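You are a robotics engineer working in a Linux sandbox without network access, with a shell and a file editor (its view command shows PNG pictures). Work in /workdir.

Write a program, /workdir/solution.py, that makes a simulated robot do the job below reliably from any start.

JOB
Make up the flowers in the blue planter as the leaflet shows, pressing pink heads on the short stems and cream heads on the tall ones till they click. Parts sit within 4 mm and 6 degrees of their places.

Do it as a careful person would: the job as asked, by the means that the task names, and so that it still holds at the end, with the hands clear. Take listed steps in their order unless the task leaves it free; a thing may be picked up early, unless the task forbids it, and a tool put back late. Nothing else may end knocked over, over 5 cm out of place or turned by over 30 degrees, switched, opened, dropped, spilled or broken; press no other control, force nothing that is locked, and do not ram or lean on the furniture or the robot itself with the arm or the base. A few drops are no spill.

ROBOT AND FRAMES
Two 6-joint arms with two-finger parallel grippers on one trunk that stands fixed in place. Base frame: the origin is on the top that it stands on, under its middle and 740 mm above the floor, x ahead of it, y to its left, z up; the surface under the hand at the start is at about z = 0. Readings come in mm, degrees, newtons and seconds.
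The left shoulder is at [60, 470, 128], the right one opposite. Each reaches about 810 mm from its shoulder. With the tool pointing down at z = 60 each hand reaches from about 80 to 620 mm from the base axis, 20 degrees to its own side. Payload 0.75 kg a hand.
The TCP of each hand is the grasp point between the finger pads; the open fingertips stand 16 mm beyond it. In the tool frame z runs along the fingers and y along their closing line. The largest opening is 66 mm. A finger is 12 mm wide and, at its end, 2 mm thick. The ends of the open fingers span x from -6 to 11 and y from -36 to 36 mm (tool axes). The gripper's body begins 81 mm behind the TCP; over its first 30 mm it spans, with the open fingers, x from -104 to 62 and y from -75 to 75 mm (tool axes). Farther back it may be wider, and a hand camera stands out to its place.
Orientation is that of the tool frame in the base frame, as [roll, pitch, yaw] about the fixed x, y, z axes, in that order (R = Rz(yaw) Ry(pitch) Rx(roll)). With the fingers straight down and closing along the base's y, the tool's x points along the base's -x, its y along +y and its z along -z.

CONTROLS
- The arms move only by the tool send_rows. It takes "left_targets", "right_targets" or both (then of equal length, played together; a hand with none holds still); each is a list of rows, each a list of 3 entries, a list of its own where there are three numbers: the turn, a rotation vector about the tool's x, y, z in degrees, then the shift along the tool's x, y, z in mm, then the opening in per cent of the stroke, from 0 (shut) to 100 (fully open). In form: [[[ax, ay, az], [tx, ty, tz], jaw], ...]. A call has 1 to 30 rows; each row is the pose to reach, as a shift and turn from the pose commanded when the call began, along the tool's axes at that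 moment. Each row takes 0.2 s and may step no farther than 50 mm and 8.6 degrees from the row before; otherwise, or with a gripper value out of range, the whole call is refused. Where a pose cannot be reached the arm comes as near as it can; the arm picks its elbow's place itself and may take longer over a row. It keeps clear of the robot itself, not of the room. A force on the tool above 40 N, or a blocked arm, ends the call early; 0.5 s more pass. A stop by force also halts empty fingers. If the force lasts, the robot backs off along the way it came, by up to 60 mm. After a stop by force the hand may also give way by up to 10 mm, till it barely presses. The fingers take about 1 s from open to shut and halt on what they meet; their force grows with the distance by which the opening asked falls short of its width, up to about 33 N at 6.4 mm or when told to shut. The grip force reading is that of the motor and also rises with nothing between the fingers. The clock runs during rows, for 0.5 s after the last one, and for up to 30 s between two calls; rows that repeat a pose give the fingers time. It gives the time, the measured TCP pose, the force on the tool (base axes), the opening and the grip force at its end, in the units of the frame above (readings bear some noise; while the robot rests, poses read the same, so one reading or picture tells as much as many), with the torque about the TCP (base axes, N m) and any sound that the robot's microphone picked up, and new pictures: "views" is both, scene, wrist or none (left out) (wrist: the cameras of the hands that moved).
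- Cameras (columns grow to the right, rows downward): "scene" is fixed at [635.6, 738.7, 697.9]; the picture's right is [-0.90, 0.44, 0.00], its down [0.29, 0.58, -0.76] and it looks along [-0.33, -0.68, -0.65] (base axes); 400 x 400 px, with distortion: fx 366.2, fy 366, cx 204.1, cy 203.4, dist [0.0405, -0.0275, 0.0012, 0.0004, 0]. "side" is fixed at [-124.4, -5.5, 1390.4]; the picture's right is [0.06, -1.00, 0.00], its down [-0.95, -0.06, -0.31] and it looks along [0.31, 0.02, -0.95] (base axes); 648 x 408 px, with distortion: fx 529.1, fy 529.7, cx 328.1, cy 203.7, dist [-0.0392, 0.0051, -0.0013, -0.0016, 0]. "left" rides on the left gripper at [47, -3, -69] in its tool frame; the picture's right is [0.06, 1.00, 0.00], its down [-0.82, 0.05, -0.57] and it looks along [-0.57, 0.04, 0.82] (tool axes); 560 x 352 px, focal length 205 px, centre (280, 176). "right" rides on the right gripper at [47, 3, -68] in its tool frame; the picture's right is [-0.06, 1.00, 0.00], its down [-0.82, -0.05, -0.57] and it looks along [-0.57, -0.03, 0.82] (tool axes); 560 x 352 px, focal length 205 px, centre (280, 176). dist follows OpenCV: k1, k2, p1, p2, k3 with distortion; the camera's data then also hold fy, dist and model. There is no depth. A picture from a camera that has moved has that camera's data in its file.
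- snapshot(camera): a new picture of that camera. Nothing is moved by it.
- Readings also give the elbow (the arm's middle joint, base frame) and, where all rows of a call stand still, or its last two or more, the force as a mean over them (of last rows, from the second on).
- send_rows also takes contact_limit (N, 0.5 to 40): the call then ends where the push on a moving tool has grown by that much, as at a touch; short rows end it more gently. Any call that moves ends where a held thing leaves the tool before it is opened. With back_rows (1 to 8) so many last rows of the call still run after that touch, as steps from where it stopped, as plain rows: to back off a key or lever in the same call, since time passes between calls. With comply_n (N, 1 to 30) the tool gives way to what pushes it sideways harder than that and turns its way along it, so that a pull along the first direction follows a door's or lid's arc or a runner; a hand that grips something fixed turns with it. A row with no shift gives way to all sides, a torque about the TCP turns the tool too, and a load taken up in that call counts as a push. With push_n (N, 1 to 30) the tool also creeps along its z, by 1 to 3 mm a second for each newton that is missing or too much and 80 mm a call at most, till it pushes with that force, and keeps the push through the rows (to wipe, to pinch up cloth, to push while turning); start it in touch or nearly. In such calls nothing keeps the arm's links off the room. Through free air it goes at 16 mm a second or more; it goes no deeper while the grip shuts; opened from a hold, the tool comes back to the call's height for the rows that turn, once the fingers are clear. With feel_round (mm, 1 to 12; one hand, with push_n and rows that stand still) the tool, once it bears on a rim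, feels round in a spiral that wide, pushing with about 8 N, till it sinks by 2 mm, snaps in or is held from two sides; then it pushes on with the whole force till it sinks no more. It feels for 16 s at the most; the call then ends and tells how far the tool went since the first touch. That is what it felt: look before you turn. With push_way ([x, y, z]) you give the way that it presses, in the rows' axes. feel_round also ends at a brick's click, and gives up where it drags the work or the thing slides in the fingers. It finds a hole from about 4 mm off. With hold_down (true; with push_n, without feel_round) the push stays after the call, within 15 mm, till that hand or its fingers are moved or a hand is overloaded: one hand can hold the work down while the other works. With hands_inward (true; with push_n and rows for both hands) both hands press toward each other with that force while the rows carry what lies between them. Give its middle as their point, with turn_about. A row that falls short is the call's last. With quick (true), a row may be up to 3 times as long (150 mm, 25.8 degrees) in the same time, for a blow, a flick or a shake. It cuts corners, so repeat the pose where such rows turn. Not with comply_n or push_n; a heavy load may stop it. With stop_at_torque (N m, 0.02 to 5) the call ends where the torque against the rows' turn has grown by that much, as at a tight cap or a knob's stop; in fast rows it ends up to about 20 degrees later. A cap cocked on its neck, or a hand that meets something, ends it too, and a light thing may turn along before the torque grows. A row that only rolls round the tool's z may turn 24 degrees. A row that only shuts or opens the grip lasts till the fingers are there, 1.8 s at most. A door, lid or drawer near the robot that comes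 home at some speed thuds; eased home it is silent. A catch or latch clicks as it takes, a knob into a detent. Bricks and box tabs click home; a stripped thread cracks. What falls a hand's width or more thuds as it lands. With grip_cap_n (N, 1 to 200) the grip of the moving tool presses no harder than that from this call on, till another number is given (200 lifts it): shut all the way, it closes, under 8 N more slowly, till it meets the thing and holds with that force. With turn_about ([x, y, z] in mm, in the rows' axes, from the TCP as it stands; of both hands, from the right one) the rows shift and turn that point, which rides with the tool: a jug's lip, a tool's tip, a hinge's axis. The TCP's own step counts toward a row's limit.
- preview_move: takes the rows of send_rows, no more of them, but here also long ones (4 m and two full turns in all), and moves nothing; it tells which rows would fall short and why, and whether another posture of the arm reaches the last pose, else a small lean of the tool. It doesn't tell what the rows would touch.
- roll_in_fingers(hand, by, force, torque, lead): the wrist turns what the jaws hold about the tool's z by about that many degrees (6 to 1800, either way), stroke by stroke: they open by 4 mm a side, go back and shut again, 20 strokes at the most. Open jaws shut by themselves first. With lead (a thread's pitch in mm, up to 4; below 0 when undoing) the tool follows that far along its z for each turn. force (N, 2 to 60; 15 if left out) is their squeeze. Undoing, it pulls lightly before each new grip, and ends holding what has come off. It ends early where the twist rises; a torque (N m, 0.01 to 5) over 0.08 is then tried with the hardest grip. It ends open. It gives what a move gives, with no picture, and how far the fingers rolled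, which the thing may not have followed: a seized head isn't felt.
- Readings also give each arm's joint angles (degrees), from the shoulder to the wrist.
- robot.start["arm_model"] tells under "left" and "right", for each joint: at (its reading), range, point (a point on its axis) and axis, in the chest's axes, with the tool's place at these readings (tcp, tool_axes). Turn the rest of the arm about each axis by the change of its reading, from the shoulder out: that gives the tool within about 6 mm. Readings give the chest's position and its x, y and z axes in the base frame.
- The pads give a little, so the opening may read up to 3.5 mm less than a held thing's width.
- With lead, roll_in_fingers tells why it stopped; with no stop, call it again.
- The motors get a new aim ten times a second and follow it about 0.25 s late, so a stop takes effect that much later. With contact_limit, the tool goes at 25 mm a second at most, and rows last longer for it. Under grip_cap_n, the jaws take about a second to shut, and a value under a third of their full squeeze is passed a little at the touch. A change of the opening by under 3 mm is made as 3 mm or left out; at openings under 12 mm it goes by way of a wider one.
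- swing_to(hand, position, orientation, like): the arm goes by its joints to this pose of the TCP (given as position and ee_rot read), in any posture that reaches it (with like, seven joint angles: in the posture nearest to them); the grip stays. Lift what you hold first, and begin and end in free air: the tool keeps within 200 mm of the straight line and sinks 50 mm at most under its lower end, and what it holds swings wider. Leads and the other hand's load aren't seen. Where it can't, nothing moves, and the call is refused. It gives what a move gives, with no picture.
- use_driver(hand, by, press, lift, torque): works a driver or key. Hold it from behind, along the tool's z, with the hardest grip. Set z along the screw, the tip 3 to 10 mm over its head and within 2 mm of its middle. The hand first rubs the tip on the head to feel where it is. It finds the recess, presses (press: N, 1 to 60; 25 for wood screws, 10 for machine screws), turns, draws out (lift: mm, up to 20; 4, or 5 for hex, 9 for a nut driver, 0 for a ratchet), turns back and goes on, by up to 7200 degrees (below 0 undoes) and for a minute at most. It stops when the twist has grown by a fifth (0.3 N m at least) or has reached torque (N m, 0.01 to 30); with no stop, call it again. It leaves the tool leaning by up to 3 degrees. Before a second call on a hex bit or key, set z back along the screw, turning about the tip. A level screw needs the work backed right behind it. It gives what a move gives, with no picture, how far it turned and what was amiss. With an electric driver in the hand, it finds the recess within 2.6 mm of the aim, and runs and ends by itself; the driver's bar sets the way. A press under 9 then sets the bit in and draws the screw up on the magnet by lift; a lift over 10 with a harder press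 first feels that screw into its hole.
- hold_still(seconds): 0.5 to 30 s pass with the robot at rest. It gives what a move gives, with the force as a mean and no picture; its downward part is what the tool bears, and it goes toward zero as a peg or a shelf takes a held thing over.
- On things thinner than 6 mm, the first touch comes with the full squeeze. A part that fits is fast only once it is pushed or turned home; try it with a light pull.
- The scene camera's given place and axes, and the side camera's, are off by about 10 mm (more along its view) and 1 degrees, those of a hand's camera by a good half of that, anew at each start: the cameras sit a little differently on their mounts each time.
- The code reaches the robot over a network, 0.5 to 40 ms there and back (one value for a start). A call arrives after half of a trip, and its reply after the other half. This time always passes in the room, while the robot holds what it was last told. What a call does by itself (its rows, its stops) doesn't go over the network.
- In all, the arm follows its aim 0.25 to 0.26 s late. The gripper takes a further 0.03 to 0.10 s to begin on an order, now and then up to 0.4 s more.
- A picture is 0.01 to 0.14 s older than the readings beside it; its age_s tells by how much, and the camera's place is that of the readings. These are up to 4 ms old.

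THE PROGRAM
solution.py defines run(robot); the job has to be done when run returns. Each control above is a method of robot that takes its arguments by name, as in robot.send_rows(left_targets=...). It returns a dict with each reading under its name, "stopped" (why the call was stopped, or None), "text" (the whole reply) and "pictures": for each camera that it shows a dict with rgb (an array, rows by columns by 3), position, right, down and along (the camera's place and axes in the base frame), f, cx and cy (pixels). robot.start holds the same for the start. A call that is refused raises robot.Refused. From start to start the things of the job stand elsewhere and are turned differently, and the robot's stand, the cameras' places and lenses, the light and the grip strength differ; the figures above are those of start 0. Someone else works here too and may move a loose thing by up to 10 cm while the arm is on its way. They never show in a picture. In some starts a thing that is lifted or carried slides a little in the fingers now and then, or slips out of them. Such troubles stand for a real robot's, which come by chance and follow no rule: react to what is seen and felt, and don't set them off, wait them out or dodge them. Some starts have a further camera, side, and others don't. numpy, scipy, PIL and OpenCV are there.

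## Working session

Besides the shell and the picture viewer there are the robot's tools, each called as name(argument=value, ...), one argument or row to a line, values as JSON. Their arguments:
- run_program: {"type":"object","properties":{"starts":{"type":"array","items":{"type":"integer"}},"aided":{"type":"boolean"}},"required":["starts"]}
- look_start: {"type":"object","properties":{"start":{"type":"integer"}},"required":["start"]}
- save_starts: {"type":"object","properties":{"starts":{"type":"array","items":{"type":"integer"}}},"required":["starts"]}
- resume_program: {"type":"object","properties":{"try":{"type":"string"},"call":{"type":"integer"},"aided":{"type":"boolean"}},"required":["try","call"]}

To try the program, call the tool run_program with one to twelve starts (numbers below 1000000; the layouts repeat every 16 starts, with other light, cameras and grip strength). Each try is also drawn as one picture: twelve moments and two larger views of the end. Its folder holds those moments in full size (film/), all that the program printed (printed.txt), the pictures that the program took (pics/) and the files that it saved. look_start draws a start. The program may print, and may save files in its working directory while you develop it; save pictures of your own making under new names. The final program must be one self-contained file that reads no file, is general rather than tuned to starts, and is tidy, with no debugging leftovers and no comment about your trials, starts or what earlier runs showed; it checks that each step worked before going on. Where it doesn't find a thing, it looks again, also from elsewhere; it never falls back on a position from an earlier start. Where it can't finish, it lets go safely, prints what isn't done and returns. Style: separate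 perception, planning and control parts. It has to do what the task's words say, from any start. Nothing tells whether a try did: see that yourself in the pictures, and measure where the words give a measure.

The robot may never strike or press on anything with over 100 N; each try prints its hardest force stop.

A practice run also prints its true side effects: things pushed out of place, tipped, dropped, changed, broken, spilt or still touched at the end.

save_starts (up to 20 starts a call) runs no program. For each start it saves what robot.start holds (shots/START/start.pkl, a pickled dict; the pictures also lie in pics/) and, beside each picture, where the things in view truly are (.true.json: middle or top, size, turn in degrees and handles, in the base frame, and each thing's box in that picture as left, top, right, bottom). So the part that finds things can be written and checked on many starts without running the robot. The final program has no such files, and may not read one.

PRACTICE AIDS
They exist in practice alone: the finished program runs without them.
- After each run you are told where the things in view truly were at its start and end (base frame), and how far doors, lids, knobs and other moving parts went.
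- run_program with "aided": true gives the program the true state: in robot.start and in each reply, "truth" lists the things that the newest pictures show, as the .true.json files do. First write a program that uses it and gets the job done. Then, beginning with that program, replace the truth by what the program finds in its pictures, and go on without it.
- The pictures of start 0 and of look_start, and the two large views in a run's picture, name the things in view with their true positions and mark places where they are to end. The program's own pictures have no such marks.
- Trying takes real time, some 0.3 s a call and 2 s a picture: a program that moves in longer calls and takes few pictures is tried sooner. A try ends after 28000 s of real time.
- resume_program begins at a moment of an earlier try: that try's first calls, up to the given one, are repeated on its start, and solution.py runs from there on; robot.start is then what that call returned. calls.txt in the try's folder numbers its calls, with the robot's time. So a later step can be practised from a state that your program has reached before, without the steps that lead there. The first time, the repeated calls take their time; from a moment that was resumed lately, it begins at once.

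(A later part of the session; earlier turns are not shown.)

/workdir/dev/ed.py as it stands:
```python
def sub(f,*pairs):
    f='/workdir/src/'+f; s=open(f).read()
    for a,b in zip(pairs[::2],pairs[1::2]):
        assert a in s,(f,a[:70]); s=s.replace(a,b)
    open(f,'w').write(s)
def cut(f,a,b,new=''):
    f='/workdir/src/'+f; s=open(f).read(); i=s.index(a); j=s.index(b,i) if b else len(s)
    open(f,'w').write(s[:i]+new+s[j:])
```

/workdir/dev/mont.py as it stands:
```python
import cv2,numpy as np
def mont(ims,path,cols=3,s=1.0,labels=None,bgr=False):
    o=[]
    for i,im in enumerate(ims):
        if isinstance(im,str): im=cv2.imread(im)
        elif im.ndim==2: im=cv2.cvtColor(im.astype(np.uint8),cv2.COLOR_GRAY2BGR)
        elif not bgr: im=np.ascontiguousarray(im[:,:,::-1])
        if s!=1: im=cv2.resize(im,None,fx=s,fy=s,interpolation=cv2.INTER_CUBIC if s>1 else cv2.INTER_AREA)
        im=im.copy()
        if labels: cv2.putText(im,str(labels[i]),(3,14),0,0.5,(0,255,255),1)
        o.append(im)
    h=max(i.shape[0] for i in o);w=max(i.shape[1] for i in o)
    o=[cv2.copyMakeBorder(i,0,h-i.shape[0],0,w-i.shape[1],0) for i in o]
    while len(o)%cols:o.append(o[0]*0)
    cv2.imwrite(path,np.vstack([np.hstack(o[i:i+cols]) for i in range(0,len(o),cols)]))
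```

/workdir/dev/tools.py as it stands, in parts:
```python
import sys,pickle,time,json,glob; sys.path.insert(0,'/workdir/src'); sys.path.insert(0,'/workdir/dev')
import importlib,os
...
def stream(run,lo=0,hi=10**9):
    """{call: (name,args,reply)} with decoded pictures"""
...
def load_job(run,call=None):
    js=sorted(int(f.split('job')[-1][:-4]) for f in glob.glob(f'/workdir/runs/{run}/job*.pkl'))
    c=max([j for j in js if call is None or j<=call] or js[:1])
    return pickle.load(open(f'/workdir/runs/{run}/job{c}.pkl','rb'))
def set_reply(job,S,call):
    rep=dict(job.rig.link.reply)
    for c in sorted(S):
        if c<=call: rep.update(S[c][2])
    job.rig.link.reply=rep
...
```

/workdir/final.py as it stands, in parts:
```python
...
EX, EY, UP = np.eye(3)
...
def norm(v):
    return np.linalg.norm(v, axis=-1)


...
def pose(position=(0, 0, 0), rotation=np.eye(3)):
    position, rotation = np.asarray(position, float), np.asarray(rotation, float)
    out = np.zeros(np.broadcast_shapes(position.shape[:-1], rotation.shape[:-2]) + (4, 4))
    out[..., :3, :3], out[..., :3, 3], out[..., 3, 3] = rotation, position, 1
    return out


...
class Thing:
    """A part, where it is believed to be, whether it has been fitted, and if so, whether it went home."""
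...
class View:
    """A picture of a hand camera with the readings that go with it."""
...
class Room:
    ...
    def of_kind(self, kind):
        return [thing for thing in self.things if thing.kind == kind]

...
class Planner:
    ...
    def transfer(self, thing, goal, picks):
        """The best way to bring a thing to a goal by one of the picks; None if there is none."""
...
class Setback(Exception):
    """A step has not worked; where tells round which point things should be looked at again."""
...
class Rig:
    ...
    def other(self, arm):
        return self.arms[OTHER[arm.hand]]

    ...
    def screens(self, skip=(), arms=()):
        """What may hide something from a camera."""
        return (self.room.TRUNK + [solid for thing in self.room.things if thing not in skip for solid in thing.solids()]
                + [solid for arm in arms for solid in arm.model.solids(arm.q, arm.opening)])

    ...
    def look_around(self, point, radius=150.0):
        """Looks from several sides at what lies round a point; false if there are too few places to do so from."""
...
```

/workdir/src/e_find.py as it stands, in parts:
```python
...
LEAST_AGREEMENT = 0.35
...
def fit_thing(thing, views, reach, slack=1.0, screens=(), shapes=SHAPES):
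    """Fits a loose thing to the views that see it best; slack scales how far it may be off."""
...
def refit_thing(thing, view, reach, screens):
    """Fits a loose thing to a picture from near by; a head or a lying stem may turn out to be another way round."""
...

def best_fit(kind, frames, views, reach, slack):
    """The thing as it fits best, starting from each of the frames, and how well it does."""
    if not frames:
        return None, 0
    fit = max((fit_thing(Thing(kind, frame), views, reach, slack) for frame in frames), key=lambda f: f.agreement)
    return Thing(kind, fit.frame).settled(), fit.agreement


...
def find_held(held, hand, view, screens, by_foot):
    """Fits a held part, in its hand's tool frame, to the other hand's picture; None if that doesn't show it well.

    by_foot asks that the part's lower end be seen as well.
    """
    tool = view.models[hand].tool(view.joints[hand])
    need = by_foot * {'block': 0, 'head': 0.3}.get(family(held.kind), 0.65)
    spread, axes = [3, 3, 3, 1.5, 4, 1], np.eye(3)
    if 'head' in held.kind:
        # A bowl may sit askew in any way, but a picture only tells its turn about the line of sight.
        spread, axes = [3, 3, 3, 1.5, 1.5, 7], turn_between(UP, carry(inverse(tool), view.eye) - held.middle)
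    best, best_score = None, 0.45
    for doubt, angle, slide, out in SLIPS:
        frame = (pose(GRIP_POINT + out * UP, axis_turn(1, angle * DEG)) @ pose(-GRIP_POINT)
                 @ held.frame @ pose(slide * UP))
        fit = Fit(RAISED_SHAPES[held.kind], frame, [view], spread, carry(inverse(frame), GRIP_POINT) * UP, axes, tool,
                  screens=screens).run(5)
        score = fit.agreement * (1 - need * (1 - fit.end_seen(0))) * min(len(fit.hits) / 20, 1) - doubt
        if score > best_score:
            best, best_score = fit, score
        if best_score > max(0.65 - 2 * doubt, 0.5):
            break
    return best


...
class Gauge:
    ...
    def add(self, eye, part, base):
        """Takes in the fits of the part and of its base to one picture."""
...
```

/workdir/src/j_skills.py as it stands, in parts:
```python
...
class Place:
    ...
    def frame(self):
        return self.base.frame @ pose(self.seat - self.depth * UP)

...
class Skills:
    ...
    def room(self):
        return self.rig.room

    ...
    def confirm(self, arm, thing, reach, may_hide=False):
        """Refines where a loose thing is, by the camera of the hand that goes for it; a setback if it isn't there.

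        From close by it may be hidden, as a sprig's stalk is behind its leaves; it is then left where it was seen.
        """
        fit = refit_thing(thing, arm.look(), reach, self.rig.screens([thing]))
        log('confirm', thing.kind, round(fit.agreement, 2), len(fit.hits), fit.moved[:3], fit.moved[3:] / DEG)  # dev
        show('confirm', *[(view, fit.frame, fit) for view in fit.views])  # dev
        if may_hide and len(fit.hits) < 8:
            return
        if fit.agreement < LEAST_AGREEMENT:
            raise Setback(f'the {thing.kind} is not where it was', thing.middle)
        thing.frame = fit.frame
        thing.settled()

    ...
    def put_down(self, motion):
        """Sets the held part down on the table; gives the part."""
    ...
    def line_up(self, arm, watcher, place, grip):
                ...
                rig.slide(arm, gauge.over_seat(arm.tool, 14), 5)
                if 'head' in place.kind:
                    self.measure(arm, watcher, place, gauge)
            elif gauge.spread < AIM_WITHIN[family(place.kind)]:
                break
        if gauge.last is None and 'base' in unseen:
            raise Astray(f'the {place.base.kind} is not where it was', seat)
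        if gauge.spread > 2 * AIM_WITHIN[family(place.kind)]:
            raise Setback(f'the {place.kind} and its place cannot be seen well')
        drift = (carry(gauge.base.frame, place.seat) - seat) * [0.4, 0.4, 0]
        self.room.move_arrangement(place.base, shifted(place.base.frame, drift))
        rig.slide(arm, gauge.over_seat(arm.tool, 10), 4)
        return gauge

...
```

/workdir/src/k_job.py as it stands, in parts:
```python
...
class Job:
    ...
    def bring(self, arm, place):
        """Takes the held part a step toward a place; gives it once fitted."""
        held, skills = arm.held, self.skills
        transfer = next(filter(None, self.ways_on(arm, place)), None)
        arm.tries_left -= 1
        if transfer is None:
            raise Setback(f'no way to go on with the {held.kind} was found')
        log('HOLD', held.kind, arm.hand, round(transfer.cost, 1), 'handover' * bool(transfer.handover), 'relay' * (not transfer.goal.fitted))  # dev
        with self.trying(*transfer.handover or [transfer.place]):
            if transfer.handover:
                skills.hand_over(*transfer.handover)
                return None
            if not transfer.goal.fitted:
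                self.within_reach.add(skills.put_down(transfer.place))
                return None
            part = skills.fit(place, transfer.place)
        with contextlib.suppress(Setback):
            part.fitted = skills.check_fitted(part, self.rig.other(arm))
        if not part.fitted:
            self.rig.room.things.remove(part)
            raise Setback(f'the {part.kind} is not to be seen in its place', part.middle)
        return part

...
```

```bash
cd /workdir; cat src/g_plan.py
```

```text
from f_room import *
# ======================================================================================
# Planning
# ======================================================================================

PARK, ALOFT = np.array([[15, -30, 100, 0, 90, 0], [15, -30, 65, 0, 80, 0]]) * DEG
GOOD_COST, WORST_COST = 9.0, 40.0
# Finger openings on the way to a part (usual, and where room is tight), and what shut fingers read round it.
OPENING = {'block': (66, 66), 'sprig': (32, 22), 'stem': (30, 20), 'head': (64, 52)}
EMPTY_WIDTH = 0.6
HELD_WIDTH = {'block': (53, 62), 'sprig': (EMPTY_WIDTH, 9), 'stem': (EMPTY_WIDTH, 9), 'head': (35, 46)}
# The stations of a motion, as (back along the fingers, up) from the pose in which the part is gripped.
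PICK_WAY = ((70, 0), (30, 0), (0, 0), (0, 25), (0, 60))
PLACE_WAY = ((0, 70), (0, 35), (0, 0), (20, 0), (50, 0))
HANDOVER_WAY = ((60, 0), (0, 0))
AT_PART = 2


def is_held_width(kind, opening):
    least, most = HELD_WIDTH[family(kind)]
    return least <= opening < most


def mirrored(hand, q):
    """A posture of the left arm, as the same posture of either arm."""
    return q * (SIDE[hand] ** np.array([1, 0, 0, 1, 0, 1]))


def squeeze(gap, least, wanted):
    """A cost that is nothing at the wanted gap, 2 at the least one, and rises steeply below that."""
    share = np.maximum(wanted - gap, 0) / np.subtract(wanted, least)
    return 2 * share ** 2 + 60 * np.maximum(share - 1, 0)


def posture_cost(q):
    """Postures near a joint's end, with a straight wrist or with a long reach are hard to steer."""
    to_limit = np.minimum(q - JOINT_LOW, JOINT_HIGH - q).min(-1)
    reach = np.sin(q[..., 1] + 0.2) + np.sin(q[..., 1] + q[..., 2])
    return squeeze(to_limit, 2 * DEG, 14 * DEG) + squeeze(np.abs(q[..., 4]), 10 * DEG, 30 * DEG) + (reach / 1.8) ** 4


def travel_cost(a, b):
    return norm((a - b) * [1, 1, 1, 0.6, 0.6, 0.4])


class Grip:
    """A way to hold a part: the tool's pose in the part's frame, and what speaks against holding and fitting so."""

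    def __init__(self, kind, tool, hold_cost=0.0):
        tilt = np.arccos(np.clip(-tool[2, 2], -1, 1)) / DEG
        self.tool, self.hold_cost = tool, hold_cost
        self.fit_cost = {'block': (tilt / 25) ** 2, 'head': (tilt / 40) ** 3}.get(family(kind), (tilt / 85) ** 2)


def fouls_part(kind, tool):
    """Whether a hand that grips a part would touch it with its palm, or a sprig's leaves with its fingers."""
    solids = Thing(kind, inverse(tool)).solids()
    fingers = finger_balls(STEM_RADIUS * 2)
    return ((clearance(solids, PALM[:, :3], 70) - PALM[:, 3]).min() < 12
            or kind == 'sprig' and (clearance(solids[1:], fingers[:, :3], 30) - fingers[:, 3]).min() < 0)


@functools.cache
def grips_for(kind, fine=False):
    """Grips by their height on the part, the fingers' angle to it, and how far beyond the TCP it lies."""
    heights, tilts, depths = {'block': ([44], (0, 30), [12]), 'head': ([BOWL_HEIGHT], (0, 180), [4, 10]),
                              'sprig': ([52, 46, 38, 30, 22, 14] if fine else [46, 16], (25, 165), [4, 10]),
                              'stem': ([LENGTH[kind] - 22, 62], (20, 160), [4, 12])}[family(kind)]
    grips = []
    for height, tilt, depth, roll in itertools.product(heights, range(tilts[0], tilts[1] + 1, 10 if fine else 15),
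                                                       depths, (0, np.pi)):
        axes = tool_axes(0, tilt * DEG, roll)
        grips.append(Grip(kind, pose(height * UP - axes @ [PAD_MIDDLE, 0, depth], axes), 1.5 * (depth > depths[0])))
    return [grip for grip in grips if not fouls_part(kind, grip.tool)]


def spins_for(kind, step=15):
    """The turns about its own axis that leave a part as it was."""
    return pose(rotation=axis_turn(2, np.arange(0, 360, 180 if kind == 'block' else step) * DEG))


def resting_frames(kind):
    """The ways in which a part may be left on the table."""
    ways = np.arange(8) * 45 * DEG
    if family(kind) == 'head':
        return np.eye(4)[None]
    if kind == 'block':
        return pose(rotation=axis_turn(2, ways / 2))
    lift = 24 if kind == 'sprig' else 6
    return np.array([upright_frame(lift * UP - way * LENGTH[kind] / 2, way) for way in heading(ways)])


def stations(tools, way):
    back, up = np.transpose(way)
    return pose(tools[..., None, :3, 3] - back[:, None] * tools[..., None, :3, 2] + up[:, None] * UP,
                tools[..., None, :3, :3])


class Motion:
    """An arm's postures at the stations of a way, with the grip that they are for."""

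    def __init__(self, hand, grip, opening, postures, cost):
        self.hand, self.grip, self.opening, self.postures, self.cost = hand, grip, opening, postures, cost


def cheapest(options):
    return min(options, key=lambda option: option.cost, default=None)


class Space:
    """The room as one arm has to mind it."""

    def __init__(self, model, room, solids, shunned):
        self.model, self.room, self.solids, self.shunned = model, room, solids, shunned
        self.body = room.TRUNK[:3] + [Solid(pose(shoulder(model.hand) * [1, 1, 0] + 70 * UP), [0, 0, 70], 88)]

    def gaps(self, q, opening, load=NO_LOAD):
        """The centres of the arm's balls, and their gaps to what is solid and to the clutter."""
        centres, radii = self.model.balls(q, opening, load)
        hard, soft = np.minimum(centres[..., 2], 90), clearance([self.room.clutter], centres, 90)
        for part, horizon in ((np.s_[:FINGER_BALLS], 50), (np.s_[FINGER_BALLS:HAND_BALLS], 85),
                              (np.s_[HAND_BALLS:ARM_BALLS], 90), (np.s_[ARM_BALLS:], 60)):
            hard[..., part] = np.minimum(hard[..., part], clearance(self.solids, centres[..., part, :], horizon))
        upper_arm = centres[..., ARM_BALLS - len(UPPER_ARM):ARM_BALLS:2, :]
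        to_own_arm = norm(centres[..., FINGER_BALLS:HAND_BALLS, None, :] - upper_arm[..., None, :, :]).min(-1) - 60
        hard[..., FINGER_BALLS:HAND_BALLS] = np.minimum(hard[..., FINGER_BALLS:HAND_BALLS], to_own_arm)
        hard -= radii
        # The robot keeps its hand off its body by its own readings; that limit needs little margin.
        as_read = carry(forward(self.model.hand, q), np.vstack([finger_balls(opening), PALM])[:, :3])
        to_body = clearance(self.body, as_read, 80) - radii[:HAND_BALLS] - 13
        hard[..., :HAND_BALLS] = np.minimum(hard[..., :HAND_BALLS], 2.5 * to_body)
        return centres, hard, soft - radii

    def costs(self, tools, opening, now=None, keep_off=0.0, haste=0.4):
        """Postures and costs for runs of tool poses (..., station, 4, 4), each with the better bend of the wrist."""
        q = np.stack([self.model.joints(tools, flip) for flip in (False, True)], -3)
        cost = posture_cost(q).max(-1) + 99 * (np.abs(np.diff(q, axis=-2)).max((-1, -2), initial=0) > 40 * DEG)
        if now is not None:
            cost += travel_cost(q[..., 0, :], now) * haste
        for bad in self.shunned:
            alike = (np.abs((tools * bad)[..., :3, 1:3].sum(-2)) > np.cos(20 * DEG)).all(-1)
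            cost += 3 * (alike & (norm(tools[..., :3, 3] - bad[:3, 3]) < 30)).any(-1)[..., None]
        cost = np.nan_to_num(cost + [0, 0.3], nan=np.inf)
        q = np.where((cost[..., 1] < cost[..., 0])[..., None, None], q[..., 1, :, :], q[..., 0, :, :])
        cost = np.where(np.isnan(q).any((-1, -2)), np.inf, cost.min(-1))
        fingertips = carry(tools, [[PAD_MIDDLE, y * opening / 2, 14] for y in (-1, 1)])
        palm_ends = carry(tools, [[0, -60, -90], [0, 60, -90], [-92, 3, -120], [50, 0, -84]])
        cost[(fingertips[..., 2].min((-1, -2)) < -3) | (palm_ends[..., 2].min((-1, -2)) < 8)] = np.inf
        open_runs = np.argwhere(cost < WORST_COST)
        for batch in np.array_split(open_runs, len(open_runs) // 200 + 1):
            at = tuple(batch.T)
            _, hard, soft = self.gaps(q[at], opening)
            hard, soft = (np.minimum.reduceat(gap.min(-2), [0, FINGER_BALLS], -1) - keep_off for gap in (hard, soft))
            # The clutter may be no more than a shadow, so it never rules a grip out.
            most = np.maximum([4, 12] - soft * [0, 0.25], 0) + 9 * keep_off
            cost[at] += (squeeze(hard, [0.5, 4], [9, 32]) + np.minimum(squeeze(soft, [-6, 4], [6, 32]), most)).sum(-1)
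        return q, cost

    def motions(self, frames, grips, way, opening, now=None, haste=0.4, shut=None, frame_costs=0.0):
        """For each grip, the best motion with the part in one of the frames; the fingers may have to shut so far."""
        tools = frames @ np.array([grip.tool for grip in grips])[:, None]
        q, cost = self.costs(stations(tools, way), opening, now, 0.0, haste)
        cost += frame_costs
        if shut is not None:
            swept, at = np.vstack([finger_balls(shut), finger_balls((shut + opening) / 2)]), cost < WORST_COST
            gaps = clearance(self.solids, carry(tools[at], swept[:, :3]), 30) - swept[:, 3]
            cost[at] += squeeze(gaps.min(1), 0, 5)
        return [Motion(self.model.hand, grips[g], opening, q[g, k], cost[g, k]) for g, k in enumerate(cost.argmin(1))]

    def waypoints(self, start, goal, chance):
        """Postures that may help to get from start to goal: raised ones, the parked one, and blends."""
        points = [start, goal]
        for q in (start, goal):
            lifted = stations(self.model.tool(q), [(0, 35), (0, 80), (0, 150), (40, 20), (60, 80)])
            points += [near for near in self.model.joints(lifted, q[4] < 0) if np.abs(near - q).max() < 1.2]
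            points += [q + angle * DEG * np.array([0, -1, 0.4, 0, 0.6 * np.cos(q[3]), 0]) for angle in (10, 22, 40)]
            points += [np.r_[q[0], high[1:kept], q[kept:]] for high in (PARK, ALOFT) for kept in (3, 5)]
        points = np.array(points)
        a, b = points[chance.integers(len(points), size=(2, 90))]
        blends = a + chance.random((90, 1)) * (b - a) + chance.normal(size=(90, 6)) * np.linspace(0, 0.4, 90)[:, None]
        points = np.vstack([points, blends])
        return points[np.all((points > JOINT_LOW) & (points < JOINT_HIGH), 1) | (np.arange(len(points)) < 2)]

    def route(self, start, goal, chance, opening, load=NO_LOAD, upright=None, through=None):
        """The corners of a free way, chosen among the postures in through if these are given; None if none is found.

        Upright is a direction in the tool frame that has to keep pointing up.
        """
        ends = self.gaps(np.array([start, goal]), opening, load)

        def free(q, margin):
            centres, hard, soft = self.gaps(q, opening, load)
            gain = margin / 120 * norm(centres[:, None] - ends[0]) - 1.5
            good = np.all([(gap >= np.minimum(margin, (at_ends + gain).min(1))).all(1)
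                           for gap, at_ends in ((hard, ends[1]), (soft, ends[2]))], 0)
            return good if upright is None else good & ((self.model.tool(q)[:, :3, :3] @ upright)[:, 2] > 0.93)

        for margin, wish_for_height in ((30, 0), (30, 3), (18, 0), (18, 3), (8, 1)):
            points = np.array([start, goal, *through]) if through else self.waypoints(start, goal, chance)
            points = points[free(points, margin) | (np.arange(len(points)) < 2)]
            low = wish_for_height * np.maximum(1 - self.model.tool(points)[:, 2, 3] / 600, 0)
            lengths, checked = travel_cost(points[:, None], points) * (1 + low + low[:, None]) + 0.2, set()
            while len(checked) < max(150, len(through or ()) ** 2):
                far, onward = dijkstra(lengths, indices=1, return_predecessors=True)
                if np.isinf(far[0]):
                    break
                way = [0]
                while way[-1] != 1:
                    way.append(onward[way[-1]])
                legs = [leg for leg in zip(way, way[1:]) if leg not in checked]
                if not legs:
                    return list(points[way[1:]])
                for a, b in legs:
                    checked.add((a, b))
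                    count = 3 + int(travel_cost(points[a], points[b]) / (1.7 * DEG))
                    if not free(np.linspace(points[a], points[b], count), margin).all():
                        lengths[a, b] = lengths[b, a] = 0
                        break
        return None


class Goal:
    """Where a part is to be let go: frames, each with a cost; fitted tells that it goes into or onto another."""

    def __init__(self, frames, fitted, costs=0.0):
        self.frames, self.fitted, self.costs = frames, fitted, costs


class Transfer:
    """How a part gets from where it is to a goal: a pick, perhaps a handover (give, take), and a placing."""

    def __init__(self, goal, pick, place, handover=None):
        self.goal, self.pick, self.place, self.handover = goal, pick, place, handover
        self.cost = pick.cost + place.cost + (sum(motion.cost for motion in handover) / 2 + 4 if handover else 0)


class Sight:
    """Points to be looked at, from one of some ranges and slopes (degrees), the first ones preferred.

    A new view should cross those from the used eyes, differ from the useless ones, and not have the backdrop
    (solids) behind the points. The things in skip hide nothing.
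    """

    def __init__(self, points, ranges, slopes, skip=(), backdrop=()):
        self.points, self.ranges, self.slopes, self.skip, self.backdrop = points, ranges, slopes, skip, backdrop
        self.used, self.useless = [], []


def hand_gap_cost(kind, first, seconds):
    """How near two hands come that hold a part with these tool poses."""
    balls = np.vstack([finger_balls(OPENING[family(kind)][0]), finger_balls(HELD_WIDTH[family(kind)][0])] + [PALM])
    fingers, costs = 2 * FINGER_BALLS, []
    for second in seconds:
        gaps = cdist(carry(first, balls[:, :3]), carry(second, balls[:, :3])) - balls[:, 3] - balls[:, 3:]
        costs.append(squeeze(gaps[:fingers, :fingers].min(), 3, 12) + squeeze(gaps[fingers:, fingers:].min(), 15, 55)
                     + squeeze(min(gaps[fingers:, :fingers].min(), gaps[:fingers, fingers:].min()), 8, 30))
    return np.array(costs)


class Planner:
    """Chooses hands, grips and postures."""

    def __init__(self, models, room):
        self.models, self.room, self.shunned = models, room, []

    def shun(self, *motions):
        """Makes later plans keep away from tool poses in which something has gone wrong."""
        for motion in motions:
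            self.shunned.append((motion.hand, self.models[motion.hand].tool(motion.postures[:AT_PART + 1][-1])))

    def space(self, hand, skip=(), other_arm=None):
        """other_arm gives the other arm's solids; left out, that arm is parked."""
        if other_arm is None:
            other_arm = self.models[OTHER[hand]].solids(mirrored(OTHER[hand], PARK), 40)
        return Space(self.models[hand], self.room, self.room.solids(skip) + other_arm,
                     [tool for its_hand, tool in self.shunned if its_hand == hand])

    @staticmethod
    def spun(thing, step):
        """The frames in which a loose thing may be taken to lie."""
        frame = thing.frame if thing.kind == 'block' else upright_frame(thing.at(0), thing.axis)
        return frame @ spins_for(thing.kind, step)

    def picks(self, hand, thing, fine):
        kind = family(thing.kind)
        motions = self.space(hand, [thing]).motions(self.spun(thing, 7.5 if fine else 15), grips_for(thing.kind, fine),
                                                    PICK_WAY, OPENING[kind][fine], shut=HELD_WIDTH[kind][0])
        for motion in motions:
            motion.cost += motion.grip.hold_cost + fine
        return motions

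    def adjusted_pick(self, thing, pick):
        """The pick that is most like an earlier one, for the thing as it is now seen to lie."""
        space = self.space(pick.hand, [thing])
        space.shunned = []
        return space.motions(self.spun(thing, 2), [pick.grip], PICK_WAY, pick.opening, pick.postures[0], 8,
                             HELD_WIDTH[family(thing.kind)][0])[0]

    def all_picks(self, thing):
        """Both hands' ways to pick a thing up; they are sought more finely where none is good."""
        picks = []
        for fine in (False, True):
            if not any(pick.cost < GOOD_COST / 2 for pick in picks):
                picks += [pick for hand in SIDE for pick in self.picks(hand, thing, fine)]
        return [pick for pick in picks if pick.cost < WORST_COST]

    def pick_cost(self, thing, gone=(), added=()):
        """What the best pick of a thing costs, with some things taken out of the room and others added."""
        present = self.room.things
        self.room.things = [other for other in present if other not in gone] + list(added)
        try:
            return min((pick.cost for pick in self.all_picks(thing)), default=WORST_COST)
        finally:
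            self.room.things = present

    def places(self, hand, thing, goal, grips):
        motions = self.space(hand, [thing]).motions(goal.frames, grips, PLACE_WAY, OPENING[family(thing.kind)][1],
                                                    frame_costs=goal.costs)
        for motion in motions:
            motion.cost += motion.grip.fit_cost * goal.fitted
        return motions

    def handover(self, thing, goal, picks, places):
        """The best transfer by one of these picks, a handover in the air, and one of these placings."""
        kind, skip, spins, pairs = thing.kind, [thing], spins_for(thing.kind, 30), []
        for pick, place in itertools.product(picks, places):
            costs = hand_gap_cost(kind, pick.grip.tool, spins @ place.grip.tool) + place.grip.hold_cost
            pairs += [(pick.cost + place.cost + costs[k], costs[k], pick, place, spins[k]) for k in costs.argsort()[:2]]
        chance = np.random.default_rng(0)
        middles = chance.uniform([200, -260, 150], [430, 260, 340], (700, 3))
        frames = pose(middles, Rotation.random(700, chance).as_matrix()) @ pose(-LENGTH[kind] / 2 * UP)
        load = Thing(kind, np.eye(4)).balls()
        load_cost = squeeze(clearance(self.room.solids(skip), carry(frames, load[:, :3]), 70).min(1), 40, 70)
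        opening, best = OPENING[family(kind)][0], None
        for total, gap_cost, pick, place, spin in sorted(pairs, key=lambda pair: pair[0])[:6]:
            if total > (best.cost - 4 if best else WORST_COST):
                break
            (q_give, give_cost), (q_take, take_cost) = (
                self.space(motion.hand, skip, []).costs(stations(frames @ tool, HANDOVER_WAY), opening, None, 15)
                for motion, tool in ((pick, pick.grip.tool), (place, spin @ place.grip.tool)))
            cost = give_cost + take_cost + load_cost + frames[:, 2, 3] / 300
            for k in cost.argsort()[:20]:
                giver = self.models[pick.hand].solids(q_give[k, -1], opening)
                centres, radii = self.models[place.hand].balls(q_take[k, -1], opening)
                if cost[k] < WORST_COST and min((clearance(giver, centres, 99) - radii)[HAND_BALLS:].min(),
                                                (clearance(giver[2:], centres, 99) - radii).min()) > 40:
                    both = (Motion(pick.hand, pick.grip, opening, q_give[k], cost[k]),
                            Motion(place.hand, place.grip, opening, q_take[k], 2 * gap_cost))
                    best = cheapest([Transfer(goal, pick, place, both)] + [best] * (best is not None))
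                    break
        return best

    def transfer(self, thing, goal, picks):
        """The best way to bring a thing to a goal by one of the picks; None if there is none."""
        picks = sorted(picks, key=lambda pick: pick.cost)
        options = []
        for hand in SIDE:
            own = [pick for pick in picks if pick.hand == hand]
            if own:
                places = self.places(hand, thing, goal, [pick.grip for pick in own])
                options += [Transfer(goal, pick, place) for pick, place in zip(own, places)]
        if thing.kind != 'block' and not any(option.cost < picks[0].cost + 6 for option in options):
            for hand in sorted({OTHER[pick.hand] for pick in picks}):
                places = self.places(hand, thing, goal, grips_for(thing.kind))
                options.append(self.handover(thing, goal, [pick for pick in picks if pick.hand != hand][:24],
                                             sorted(places, key=lambda place: place.cost + place.grip.hold_cost)[:8]))
        return cheapest(option for option in options if option and option.cost < WORST_COST)

    def spare_places(self, thing, lies):
        """Goals in which a thing lies in one of these ways on bare table, the roomiest and handiest first."""
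        frames = (pose(lattice([140, -420, 0], [520, 420, 0], 30.0).reshape(-1, 1, 3)) @ lies).reshape(-1, 4, 4)
        balls = Thing(thing.kind, np.eye(4)).balls()
        solids = self.room.solids([thing]) + [self.room.clutter]
        solids += [Solid(planter.frame, PLANTER_SIZE / 2, 40) for planter in self.room.of_kind('planter')]
        gaps = (clearance(solids, carry(frames, balls[:, :3]), 90) - balls[:, 3]).min(1)
        cost = squeeze(gaps, 12, 60) + norm(frames[:, :2, 3] - [300, 0]) / 250
        while cost.min() < 5:
            frame = frames[cost.argmin()]
            yield Goal(frame @ spins_for(thing.kind), False)
            cost[cost.argmin()] = np.inf
            cost += 1.5 * np.exp(-(norm(frames[:, :3, 3] - frame[:3, 3]) / 100) ** 2)

    def relay(self, thing, goal, picks):
        """A transfer to a spare place from which the thing can go on to the goal, if one is given."""
        best, was = None, thing.frame
        for spare in itertools.islice(self.spare_places(thing, resting_frames(thing.kind)), 5):
            first = self.transfer(thing, spare, picks)
            thing.frame = spare.frames[0]
            second = first and goal and self.transfer(thing, goal, self.all_picks(thing))
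            thing.frame = was
            if first and (second or not goal):
                first.cost += (second.cost if second else 0) + 5
                best = cheapest([first] + [best] * (best is not None))
                if best.cost < cheapest(picks).cost + 12 and not best.handover:
                    break
        return best

    def lay_down(self, held, holding):
        """A transfer that takes a held part to a spare place just as it hangs in fingers that point down."""
        height = max(held.balls()[:, 2:].sum(1).max(), 22)
        lies = pose(height * UP, tool_axes(np.arange(8) * 45 * DEG, 0)) @ held.frame
        options = [Transfer(spare, holding, self.places(holding.hand, held, spare, [holding.grip])[0])
                   for spare in itertools.islice(self.spare_places(held, lies), 5)]
        return cheapest(option for option in options if option.cost < WORST_COST)

    def best_transfer(self, thing, goal, picks):
        """Straight to the goal where that goes well, else by way of a spare place."""
        best = self.transfer(thing, goal, picks) if goal and picks else None
        if picks and (best is None or best.cost > cheapest(picks).cost + 12):
            best = cheapest(option for option in (best, self.relay(thing, goal, picks)) if option)
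        return best

    def viewpoints(self, hand, sight, screens, other_arm, now):
        """Postures from which a hand's camera has this sight, the best first."""
        target, model = sight.points.mean(0), self.models[hand]
        far, slope, side, roll, off = (grid.ravel() for grid in np.meshgrid(
            sight.ranges, sight.slopes, np.arange(0, 360, 15), np.arange(0, 360, 60), [13, 28]))
        looks = tool_axes(side * DEG, (90 - slope) * DEG, roll * DEG)
        eyes, axes = target - far[:, None] * looks[..., 2], looks @ axis_turn(1, off * DEG)
        tools = pose(eyes - axes @ model.mount[:3, 3], axes)
        cost = 2.5 * far / sight.ranges[0] + np.abs(slope - sight.slopes[0]) / 20
        for eye in sight.used:
            apart = norm(np.cross(unit((eye - target) * [1, 1, 0.5]), unit((eyes - target) * [1, 1, 0.5])))
            cost += 2 / (0.05 + apart ** 2)
        for eye in sight.useless:
            cost += 8 * np.exp(-(norm(unit(eye - target) - unit(eyes - target)) / (20 * DEG)) ** 2)
        spots, which = np.unique(eyes.round(1), axis=0, return_inverse=True)
        x, y, z = np.moveaxis((sight.points - eyes[:, None]) @ axes, -1, 0)
        down, aside = np.arctan2(-x, z) / DEG, np.abs(y) / np.hypot(x, z)
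        past_fingers = (down > 0) & (down < 60) & (aside < np.where(down < 23, 0.9, 0.25))
        cost += 12 * (1 - (in_sight(spots[:, None], sight.points, screens, 2.5)[which] & past_fingers).mean(1))
        if sight.backdrop:
            behind = in_sight(2 * sight.points - spots[:, None], sight.points, sight.backdrop, 2.5)
            cost += 4 * (1 - behind.mean(1))[which]
        q, more = self.space(hand, (), other_arm).costs(tools[:, None], FULL_OPENING, now, 22)
        cost += np.where(more < GOOD_COST, more, np.inf)
        return [q[k, 0] for k in cost.argsort()[:16:4] if np.isfinite(cost[k])]
```

```bash
cd /workdir/dev; cat > /tmp/e1.py <<'E'
import sys; sys.path.insert(0,'/workdir/dev')
from ed import *
sub('e_find.py','''def best_fit(kind, frames''','''def fits_farther_along(fit):
    """Whether the block fits a picture better elsewhere along its length, where its sides would look the same."""
    others = (fit_thing(Thing('block', fit.frame @ pose(slide * EX)), fit.views, 5, 1.0, fit.screens)
              for slide in np.r_[-104:-8:8, 16:105:8])
    return any(other.agreement > fit.agreement + 0.08 and len(other.hits) > len(fit.hits) / 2 for other in others)


def best_fit(kind, frames''',
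'''                 @ held.frame @ pose(slide * UP))''','''                 @ held.frame @ pose(slide * (EX if held.kind == 'block' else UP)))''')
sub('j_skills.py','''        if fit.agreement < LEAST_AGREEMENT:
            raise Setback(f'the {thing.kind} is not where it was', thing.middle)''','''        if fit.agreement < LEAST_AGREEMENT or thing.kind == 'block' and fits_farther_along(fit):
            raise Setback(f'the {thing.kind} is not where it was', thing.middle)''',
'''cannot be seen well')''','''cannot be seen well', seat)''')
sub('k_job.py','''                self.within_reach.add(skills.put_down(transfer.place))
                return None''','''                part = skills.put_down(transfer.place)
                self.within_reach.add(part)
                if arm.tries_left < 0:
                    self.rig.look_around(part.middle)
                return None''',
'''        """Takes the held part a step toward a place; gives it once fitted."""''','''        """Takes the held part a step toward a place; gives it once fitted.

        A part that is put down after trouble may have sat otherwise than it seemed, so it is looked at anew.
        """''')
E
python /tmp/e1.py
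cat > t74.py <<'E'
"""lengthwise check of the block: false alarms and catches"""
from tools import *
from multiprocessing import Pool
def one(run):
    L=open(f'/workdir/runs/{run}/out.txt').read().split('\n')
    C=[(int(l.split()[0]),float(l.split()[3])) for l in L if ' confirm block' in l][:3]
    hand=next((l.split(']')[1].split()[0] for l in L if ' PICK block' in l),None)
    if len(C)<3 or min(a for _,a in C)<.6: return None
    try: job=load_job(run,C[0][0]); S=stream(run,C[0][0]-3,C[-1][0])
    except Exception as e: return None
    rig=job.rig; thing=rig.room.of_kind('block')[0]; out=[]
    for c,_ in C:
        set_reply(job,S,c); v=View(rig.link.models,hand,rig.link.reply); sc=rig.screens([thing])
        fit=refit_thing(thing,v,7,sc); 
        if fit.agreement<.6: return None
        thing.frame=fit.frame; t=time.time(); fa=fits_farther_along(fit); t=time.time()-t; row=[]
        for s in (-100,-70,-58,-35,-20,14,35,50,70,85):
            f=refit_thing(Thing('block',thing.frame@pose(s*EX)),v,4,sc); row.append('.' if f.agreement<.35 else '+' if fits_farther_along(f) else 'X')
        out.append(f"{fit.agreement:.2f} {'FALSE' if fa else 'ok'} {''.join(row)}")
    return run,' | '.join(out),round(t,1)
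runs=[f.split('/')[-2] for f in sorted(glob.glob('/workdir/runs/04*/out.txt')+glob.glob('/workdir/runs/03[89]*/out.txt'))]
with Pool(os.cpu_count()) as p:
    for r in p.imap(one,runs):
        if r: print(*r)
E
nproc; OMP_NUM_THREADS=1 timeout 560 python t74.py
```

```text
2
039_start5009 0.79 ok .+.+..+.X+ | 0.82 ok ++.+..+.X. | 0.80 ok ++.+..+.+. 2.0
039_start5014 0.86 ok +++++++++. | 0.94 ok +++++++++. | 0.90 ok +++++++++. 2.3
039_start5019 0.85 ok +++++++++. | 0.80 ok +X+++++++. | 0.84 ok +++++++++. 2.2
039_start5020 0.79 ok +X.+.++.+. | 0.81 ok .X.+..+.+. | 0.83 ok +X++.++.+. 2.7
039_start5023 0.85 ok ++++++++X+ | 0.90 ok +X++++++X+ | 0.92 ok +X++++++X+ 2.3
039_start70005 0.91 ok +++++++++. | 0.89 ok +++++++++. | 0.78 ok ++++++++X. 1.9
040_start5009 0.79 ok .+.+..+.X+ | 0.80 ok ++.+..+.X. | 0.80 ok ++.+..+.+. 2.3
040_start5020 0.79 ok +X.+.++.+. | 0.82 ok .+.+..+.+. | 0.84 ok ++++..+.+. 2.1
040_start5023 0.86 ok ++++++++X+ | 0.89 ok ++++++++X+ | 0.92 ok +X++++++X+ 2.4
040_start70005 0.93 ok ++++++++++ | 0.89 ok +++++++++. | 0.81 ok ++++++++X. 2.5
041_start5011 0.93 ok ++++++++X+ | 0.90 ok ++++++++X+ | 0.80 ok +X.++++++. 1.9
041_start5012 0.92 ok ++++++++++ | 0.90 ok ++.++++++. | 0.89 ok ++.++++++. 2.4
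041_start5020 0.80 ok +X.+.++.+. | 0.80 ok ++.+..+.+. | 0.83 ok +X++.++.+. 2.4
041_start5021 0.93 ok ++++++++++ | 0.92 ok +++++++++. | 0.92 ok ++++++++X+ 2.2
041_start5022 0.98 ok ++++++++++ | 0.96 ok ++++++++X+ | 0.93 ok ++++++++++ 2.5
041_start5023 0.86 ok .+++++++X+ | 0.89 ok ++++++++X+ | 0.92 ok +X++++++X+ 2.4
043_start17 0.80 ok ++.+..+.X+ | 0.80 ok ++.+..+.X. | 0.81 ok +X.+..+.X. 2.2
043_start25 0.83 ok ++.+..+.+. | 0.84 ok ++.+..+.X. | 0.80 ok ++.++.+++. 2.3
043_start5009 0.79 ok ++.+..+.X+ | 0.81 ok ++.+..+.X. | 0.80 ok ++.+..+.+. 2.3
043_start5012 0.92 ok ++++++++++ | 0.90 ok ++.++++++. | 0.89 ok ++.+++++X. 2.6
043_start5023 0.85 ok ++++++++X+ | 0.90 ok ++++++++X+ | 0.92 ok +X++++++X+ 2.7
043_start70005 0.92 ok +++++++++. | 0.90 ok +++++++++. | 0.78 ok +++++++++. 2.1
043_start80014 0.99 ok ++++++++++ | 0.96 ok ++++++++++ | 0.88 ok ++++++++++ 1.9
```

```bash
cd /workdir/dev; cat > t75.py <<'E'
from tools import *
from multiprocessing import Pool
def gain(fit):
    o=[fit_thing(Thing('block', fit.frame @ pose(s * EX)), fit.views, 5, 1.0, fit.screens) for s in np.r_[-104:-8:8, 16:105:8]]
    o=[f for f in o if len(f.hits)>len(fit.hits)/2 and norm(f.frame[:3,3]-fit.frame[:3,3])>8]
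    return max(f.agreement for f in o)-fit.agreement
def one(run):
    L=open(f'/workdir/runs/{run}/out.txt').read().split('\n')
    C=[(int(l.split()[0]),float(l.split()[3])) for l in L if ' confirm block' in l][:3]
    hand=next((l.split(']')[1].split()[0] for l in L if ' PICK block' in l),None)
    if len(C)<3 or min(a for _,a in C)<.6: return None
    try: job=load_job(run,C[0][0]); S=stream(run,C[0][0]-3,C[-1][0])
    except Exception as e: return None
    rig=job.rig; thing=rig.room.of_kind('block')[0]; out=[]
    for c,_ in C:
        set_reply(job,S,c); v=View(rig.link.models,hand,rig.link.reply); sc=rig.screens([thing])
        fit=refit_thing(thing,v,7,sc); 
        if fit.agreement<.6: return None
        thing.frame=fit.frame
        out.append(' '.join(f"{gain(refit_thing(Thing('block',thing.frame@pose(s*EX)),v,4,sc)):5.2f}" for s in (0,-70,70)))
    return run,' | '.join(out)
runs=[f.split('/')[-2] for f in sorted(glob.glob('/workdir/runs/04[1-3]*/out.txt')+glob.glob('/workdir/runs/03[4-7]*/out.txt'))]
with Pool(os.cpu_count()) as p:
    for r in p.imap(one,runs):
        if r: print(*r)
E
OMP_NUM_THREADS=1 timeout 560 python t75.py
```

```text
034_start32 -0.03  0.23  0.04 | -0.07  0.19  0.07 | -0.07  0.07  0.08
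034_start34 -0.10  0.17  0.09 | -0.08  0.15  0.10 | -0.13  0.15  0.14
034_start39 -0.03  0.22  0.03 | -0.04  0.10  0.04 | -0.01  0.01  0.09
034_start40 -0.09  0.21  0.09 | -0.10  0.13  0.10 | -0.12  0.12  0.14
034_start43 -0.10  0.11  0.22 | -0.06  0.06  0.09 | -0.14  0.14  0.13
034_start45 -0.10  0.26  0.11 | -0.09  0.24  0.09 | -0.05  0.19  0.07
035_start32 -0.03  0.22  0.04 | -0.07  0.19  0.07 | -0.05  0.06  0.06
035_start34 -0.11  0.17  0.11 | -0.09  0.16  0.09 | -0.12  0.17  0.12
035_start40 -0.10  0.21  0.10 | -0.10  0.14  0.10 | -0.08  0.11  0.08
035_start45 -0.11  0.26  0.11 | -0.08  0.21  0.09 | -0.06  0.18  0.06
035_start61 -0.14  0.21  0.15 | -0.10  0.16  0.09 | -0.10  0.11  0.09
041_start5011 -0.07  0.17  0.08 | -0.06  0.09  0.07 | -0.06  0.06  0.09
041_start5012 -0.09  0.26  0.09 | -0.11  0.20  0.11 | -0.09  0.16  0.09
041_start5020 -0.04  0.06  0.18 | -0.08  0.09  0.19 | -0.07  0.05  0.20
041_start5021 -0.15  0.18  0.15 | -0.10  0.17  0.11 | -0.06  0.14  0.06
041_start5022 -0.13  0.24  0.13 | -0.08  0.24  0.08 | -0.09  0.14  0.09
041_start5023 -0.07  0.18  0.07 | -0.04  0.09  0.05 |  0.03 -0.03  0.04
043_start17 -0.00  0.20  0.00 | -0.06  0.18  0.06 | -0.08  0.08  0.07
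043_start25 -0.15  0.17  0.16 | -0.08  0.15  0.08 | -0.10  0.08  0.16
043_start5009 -0.01  0.24  0.01 | -0.07  0.19  0.07 | -0.11  0.11  0.11
043_start5012 -0.09  0.27  0.10 | -0.11  0.18  0.11 | -0.08  0.17  0.08
043_start5023 -0.08  0.17  0.08 | -0.07  0.09  0.05 |  0.02 -0.03  0.06
043_start70005 -0.14  0.15  0.17 | -0.11  0.10  0.11 | -0.05  0.16  0.10
043_start80014 -0.13  0.17  0.12 | -0.11  0.16  0.09 | -0.14  0.14  0.15
```

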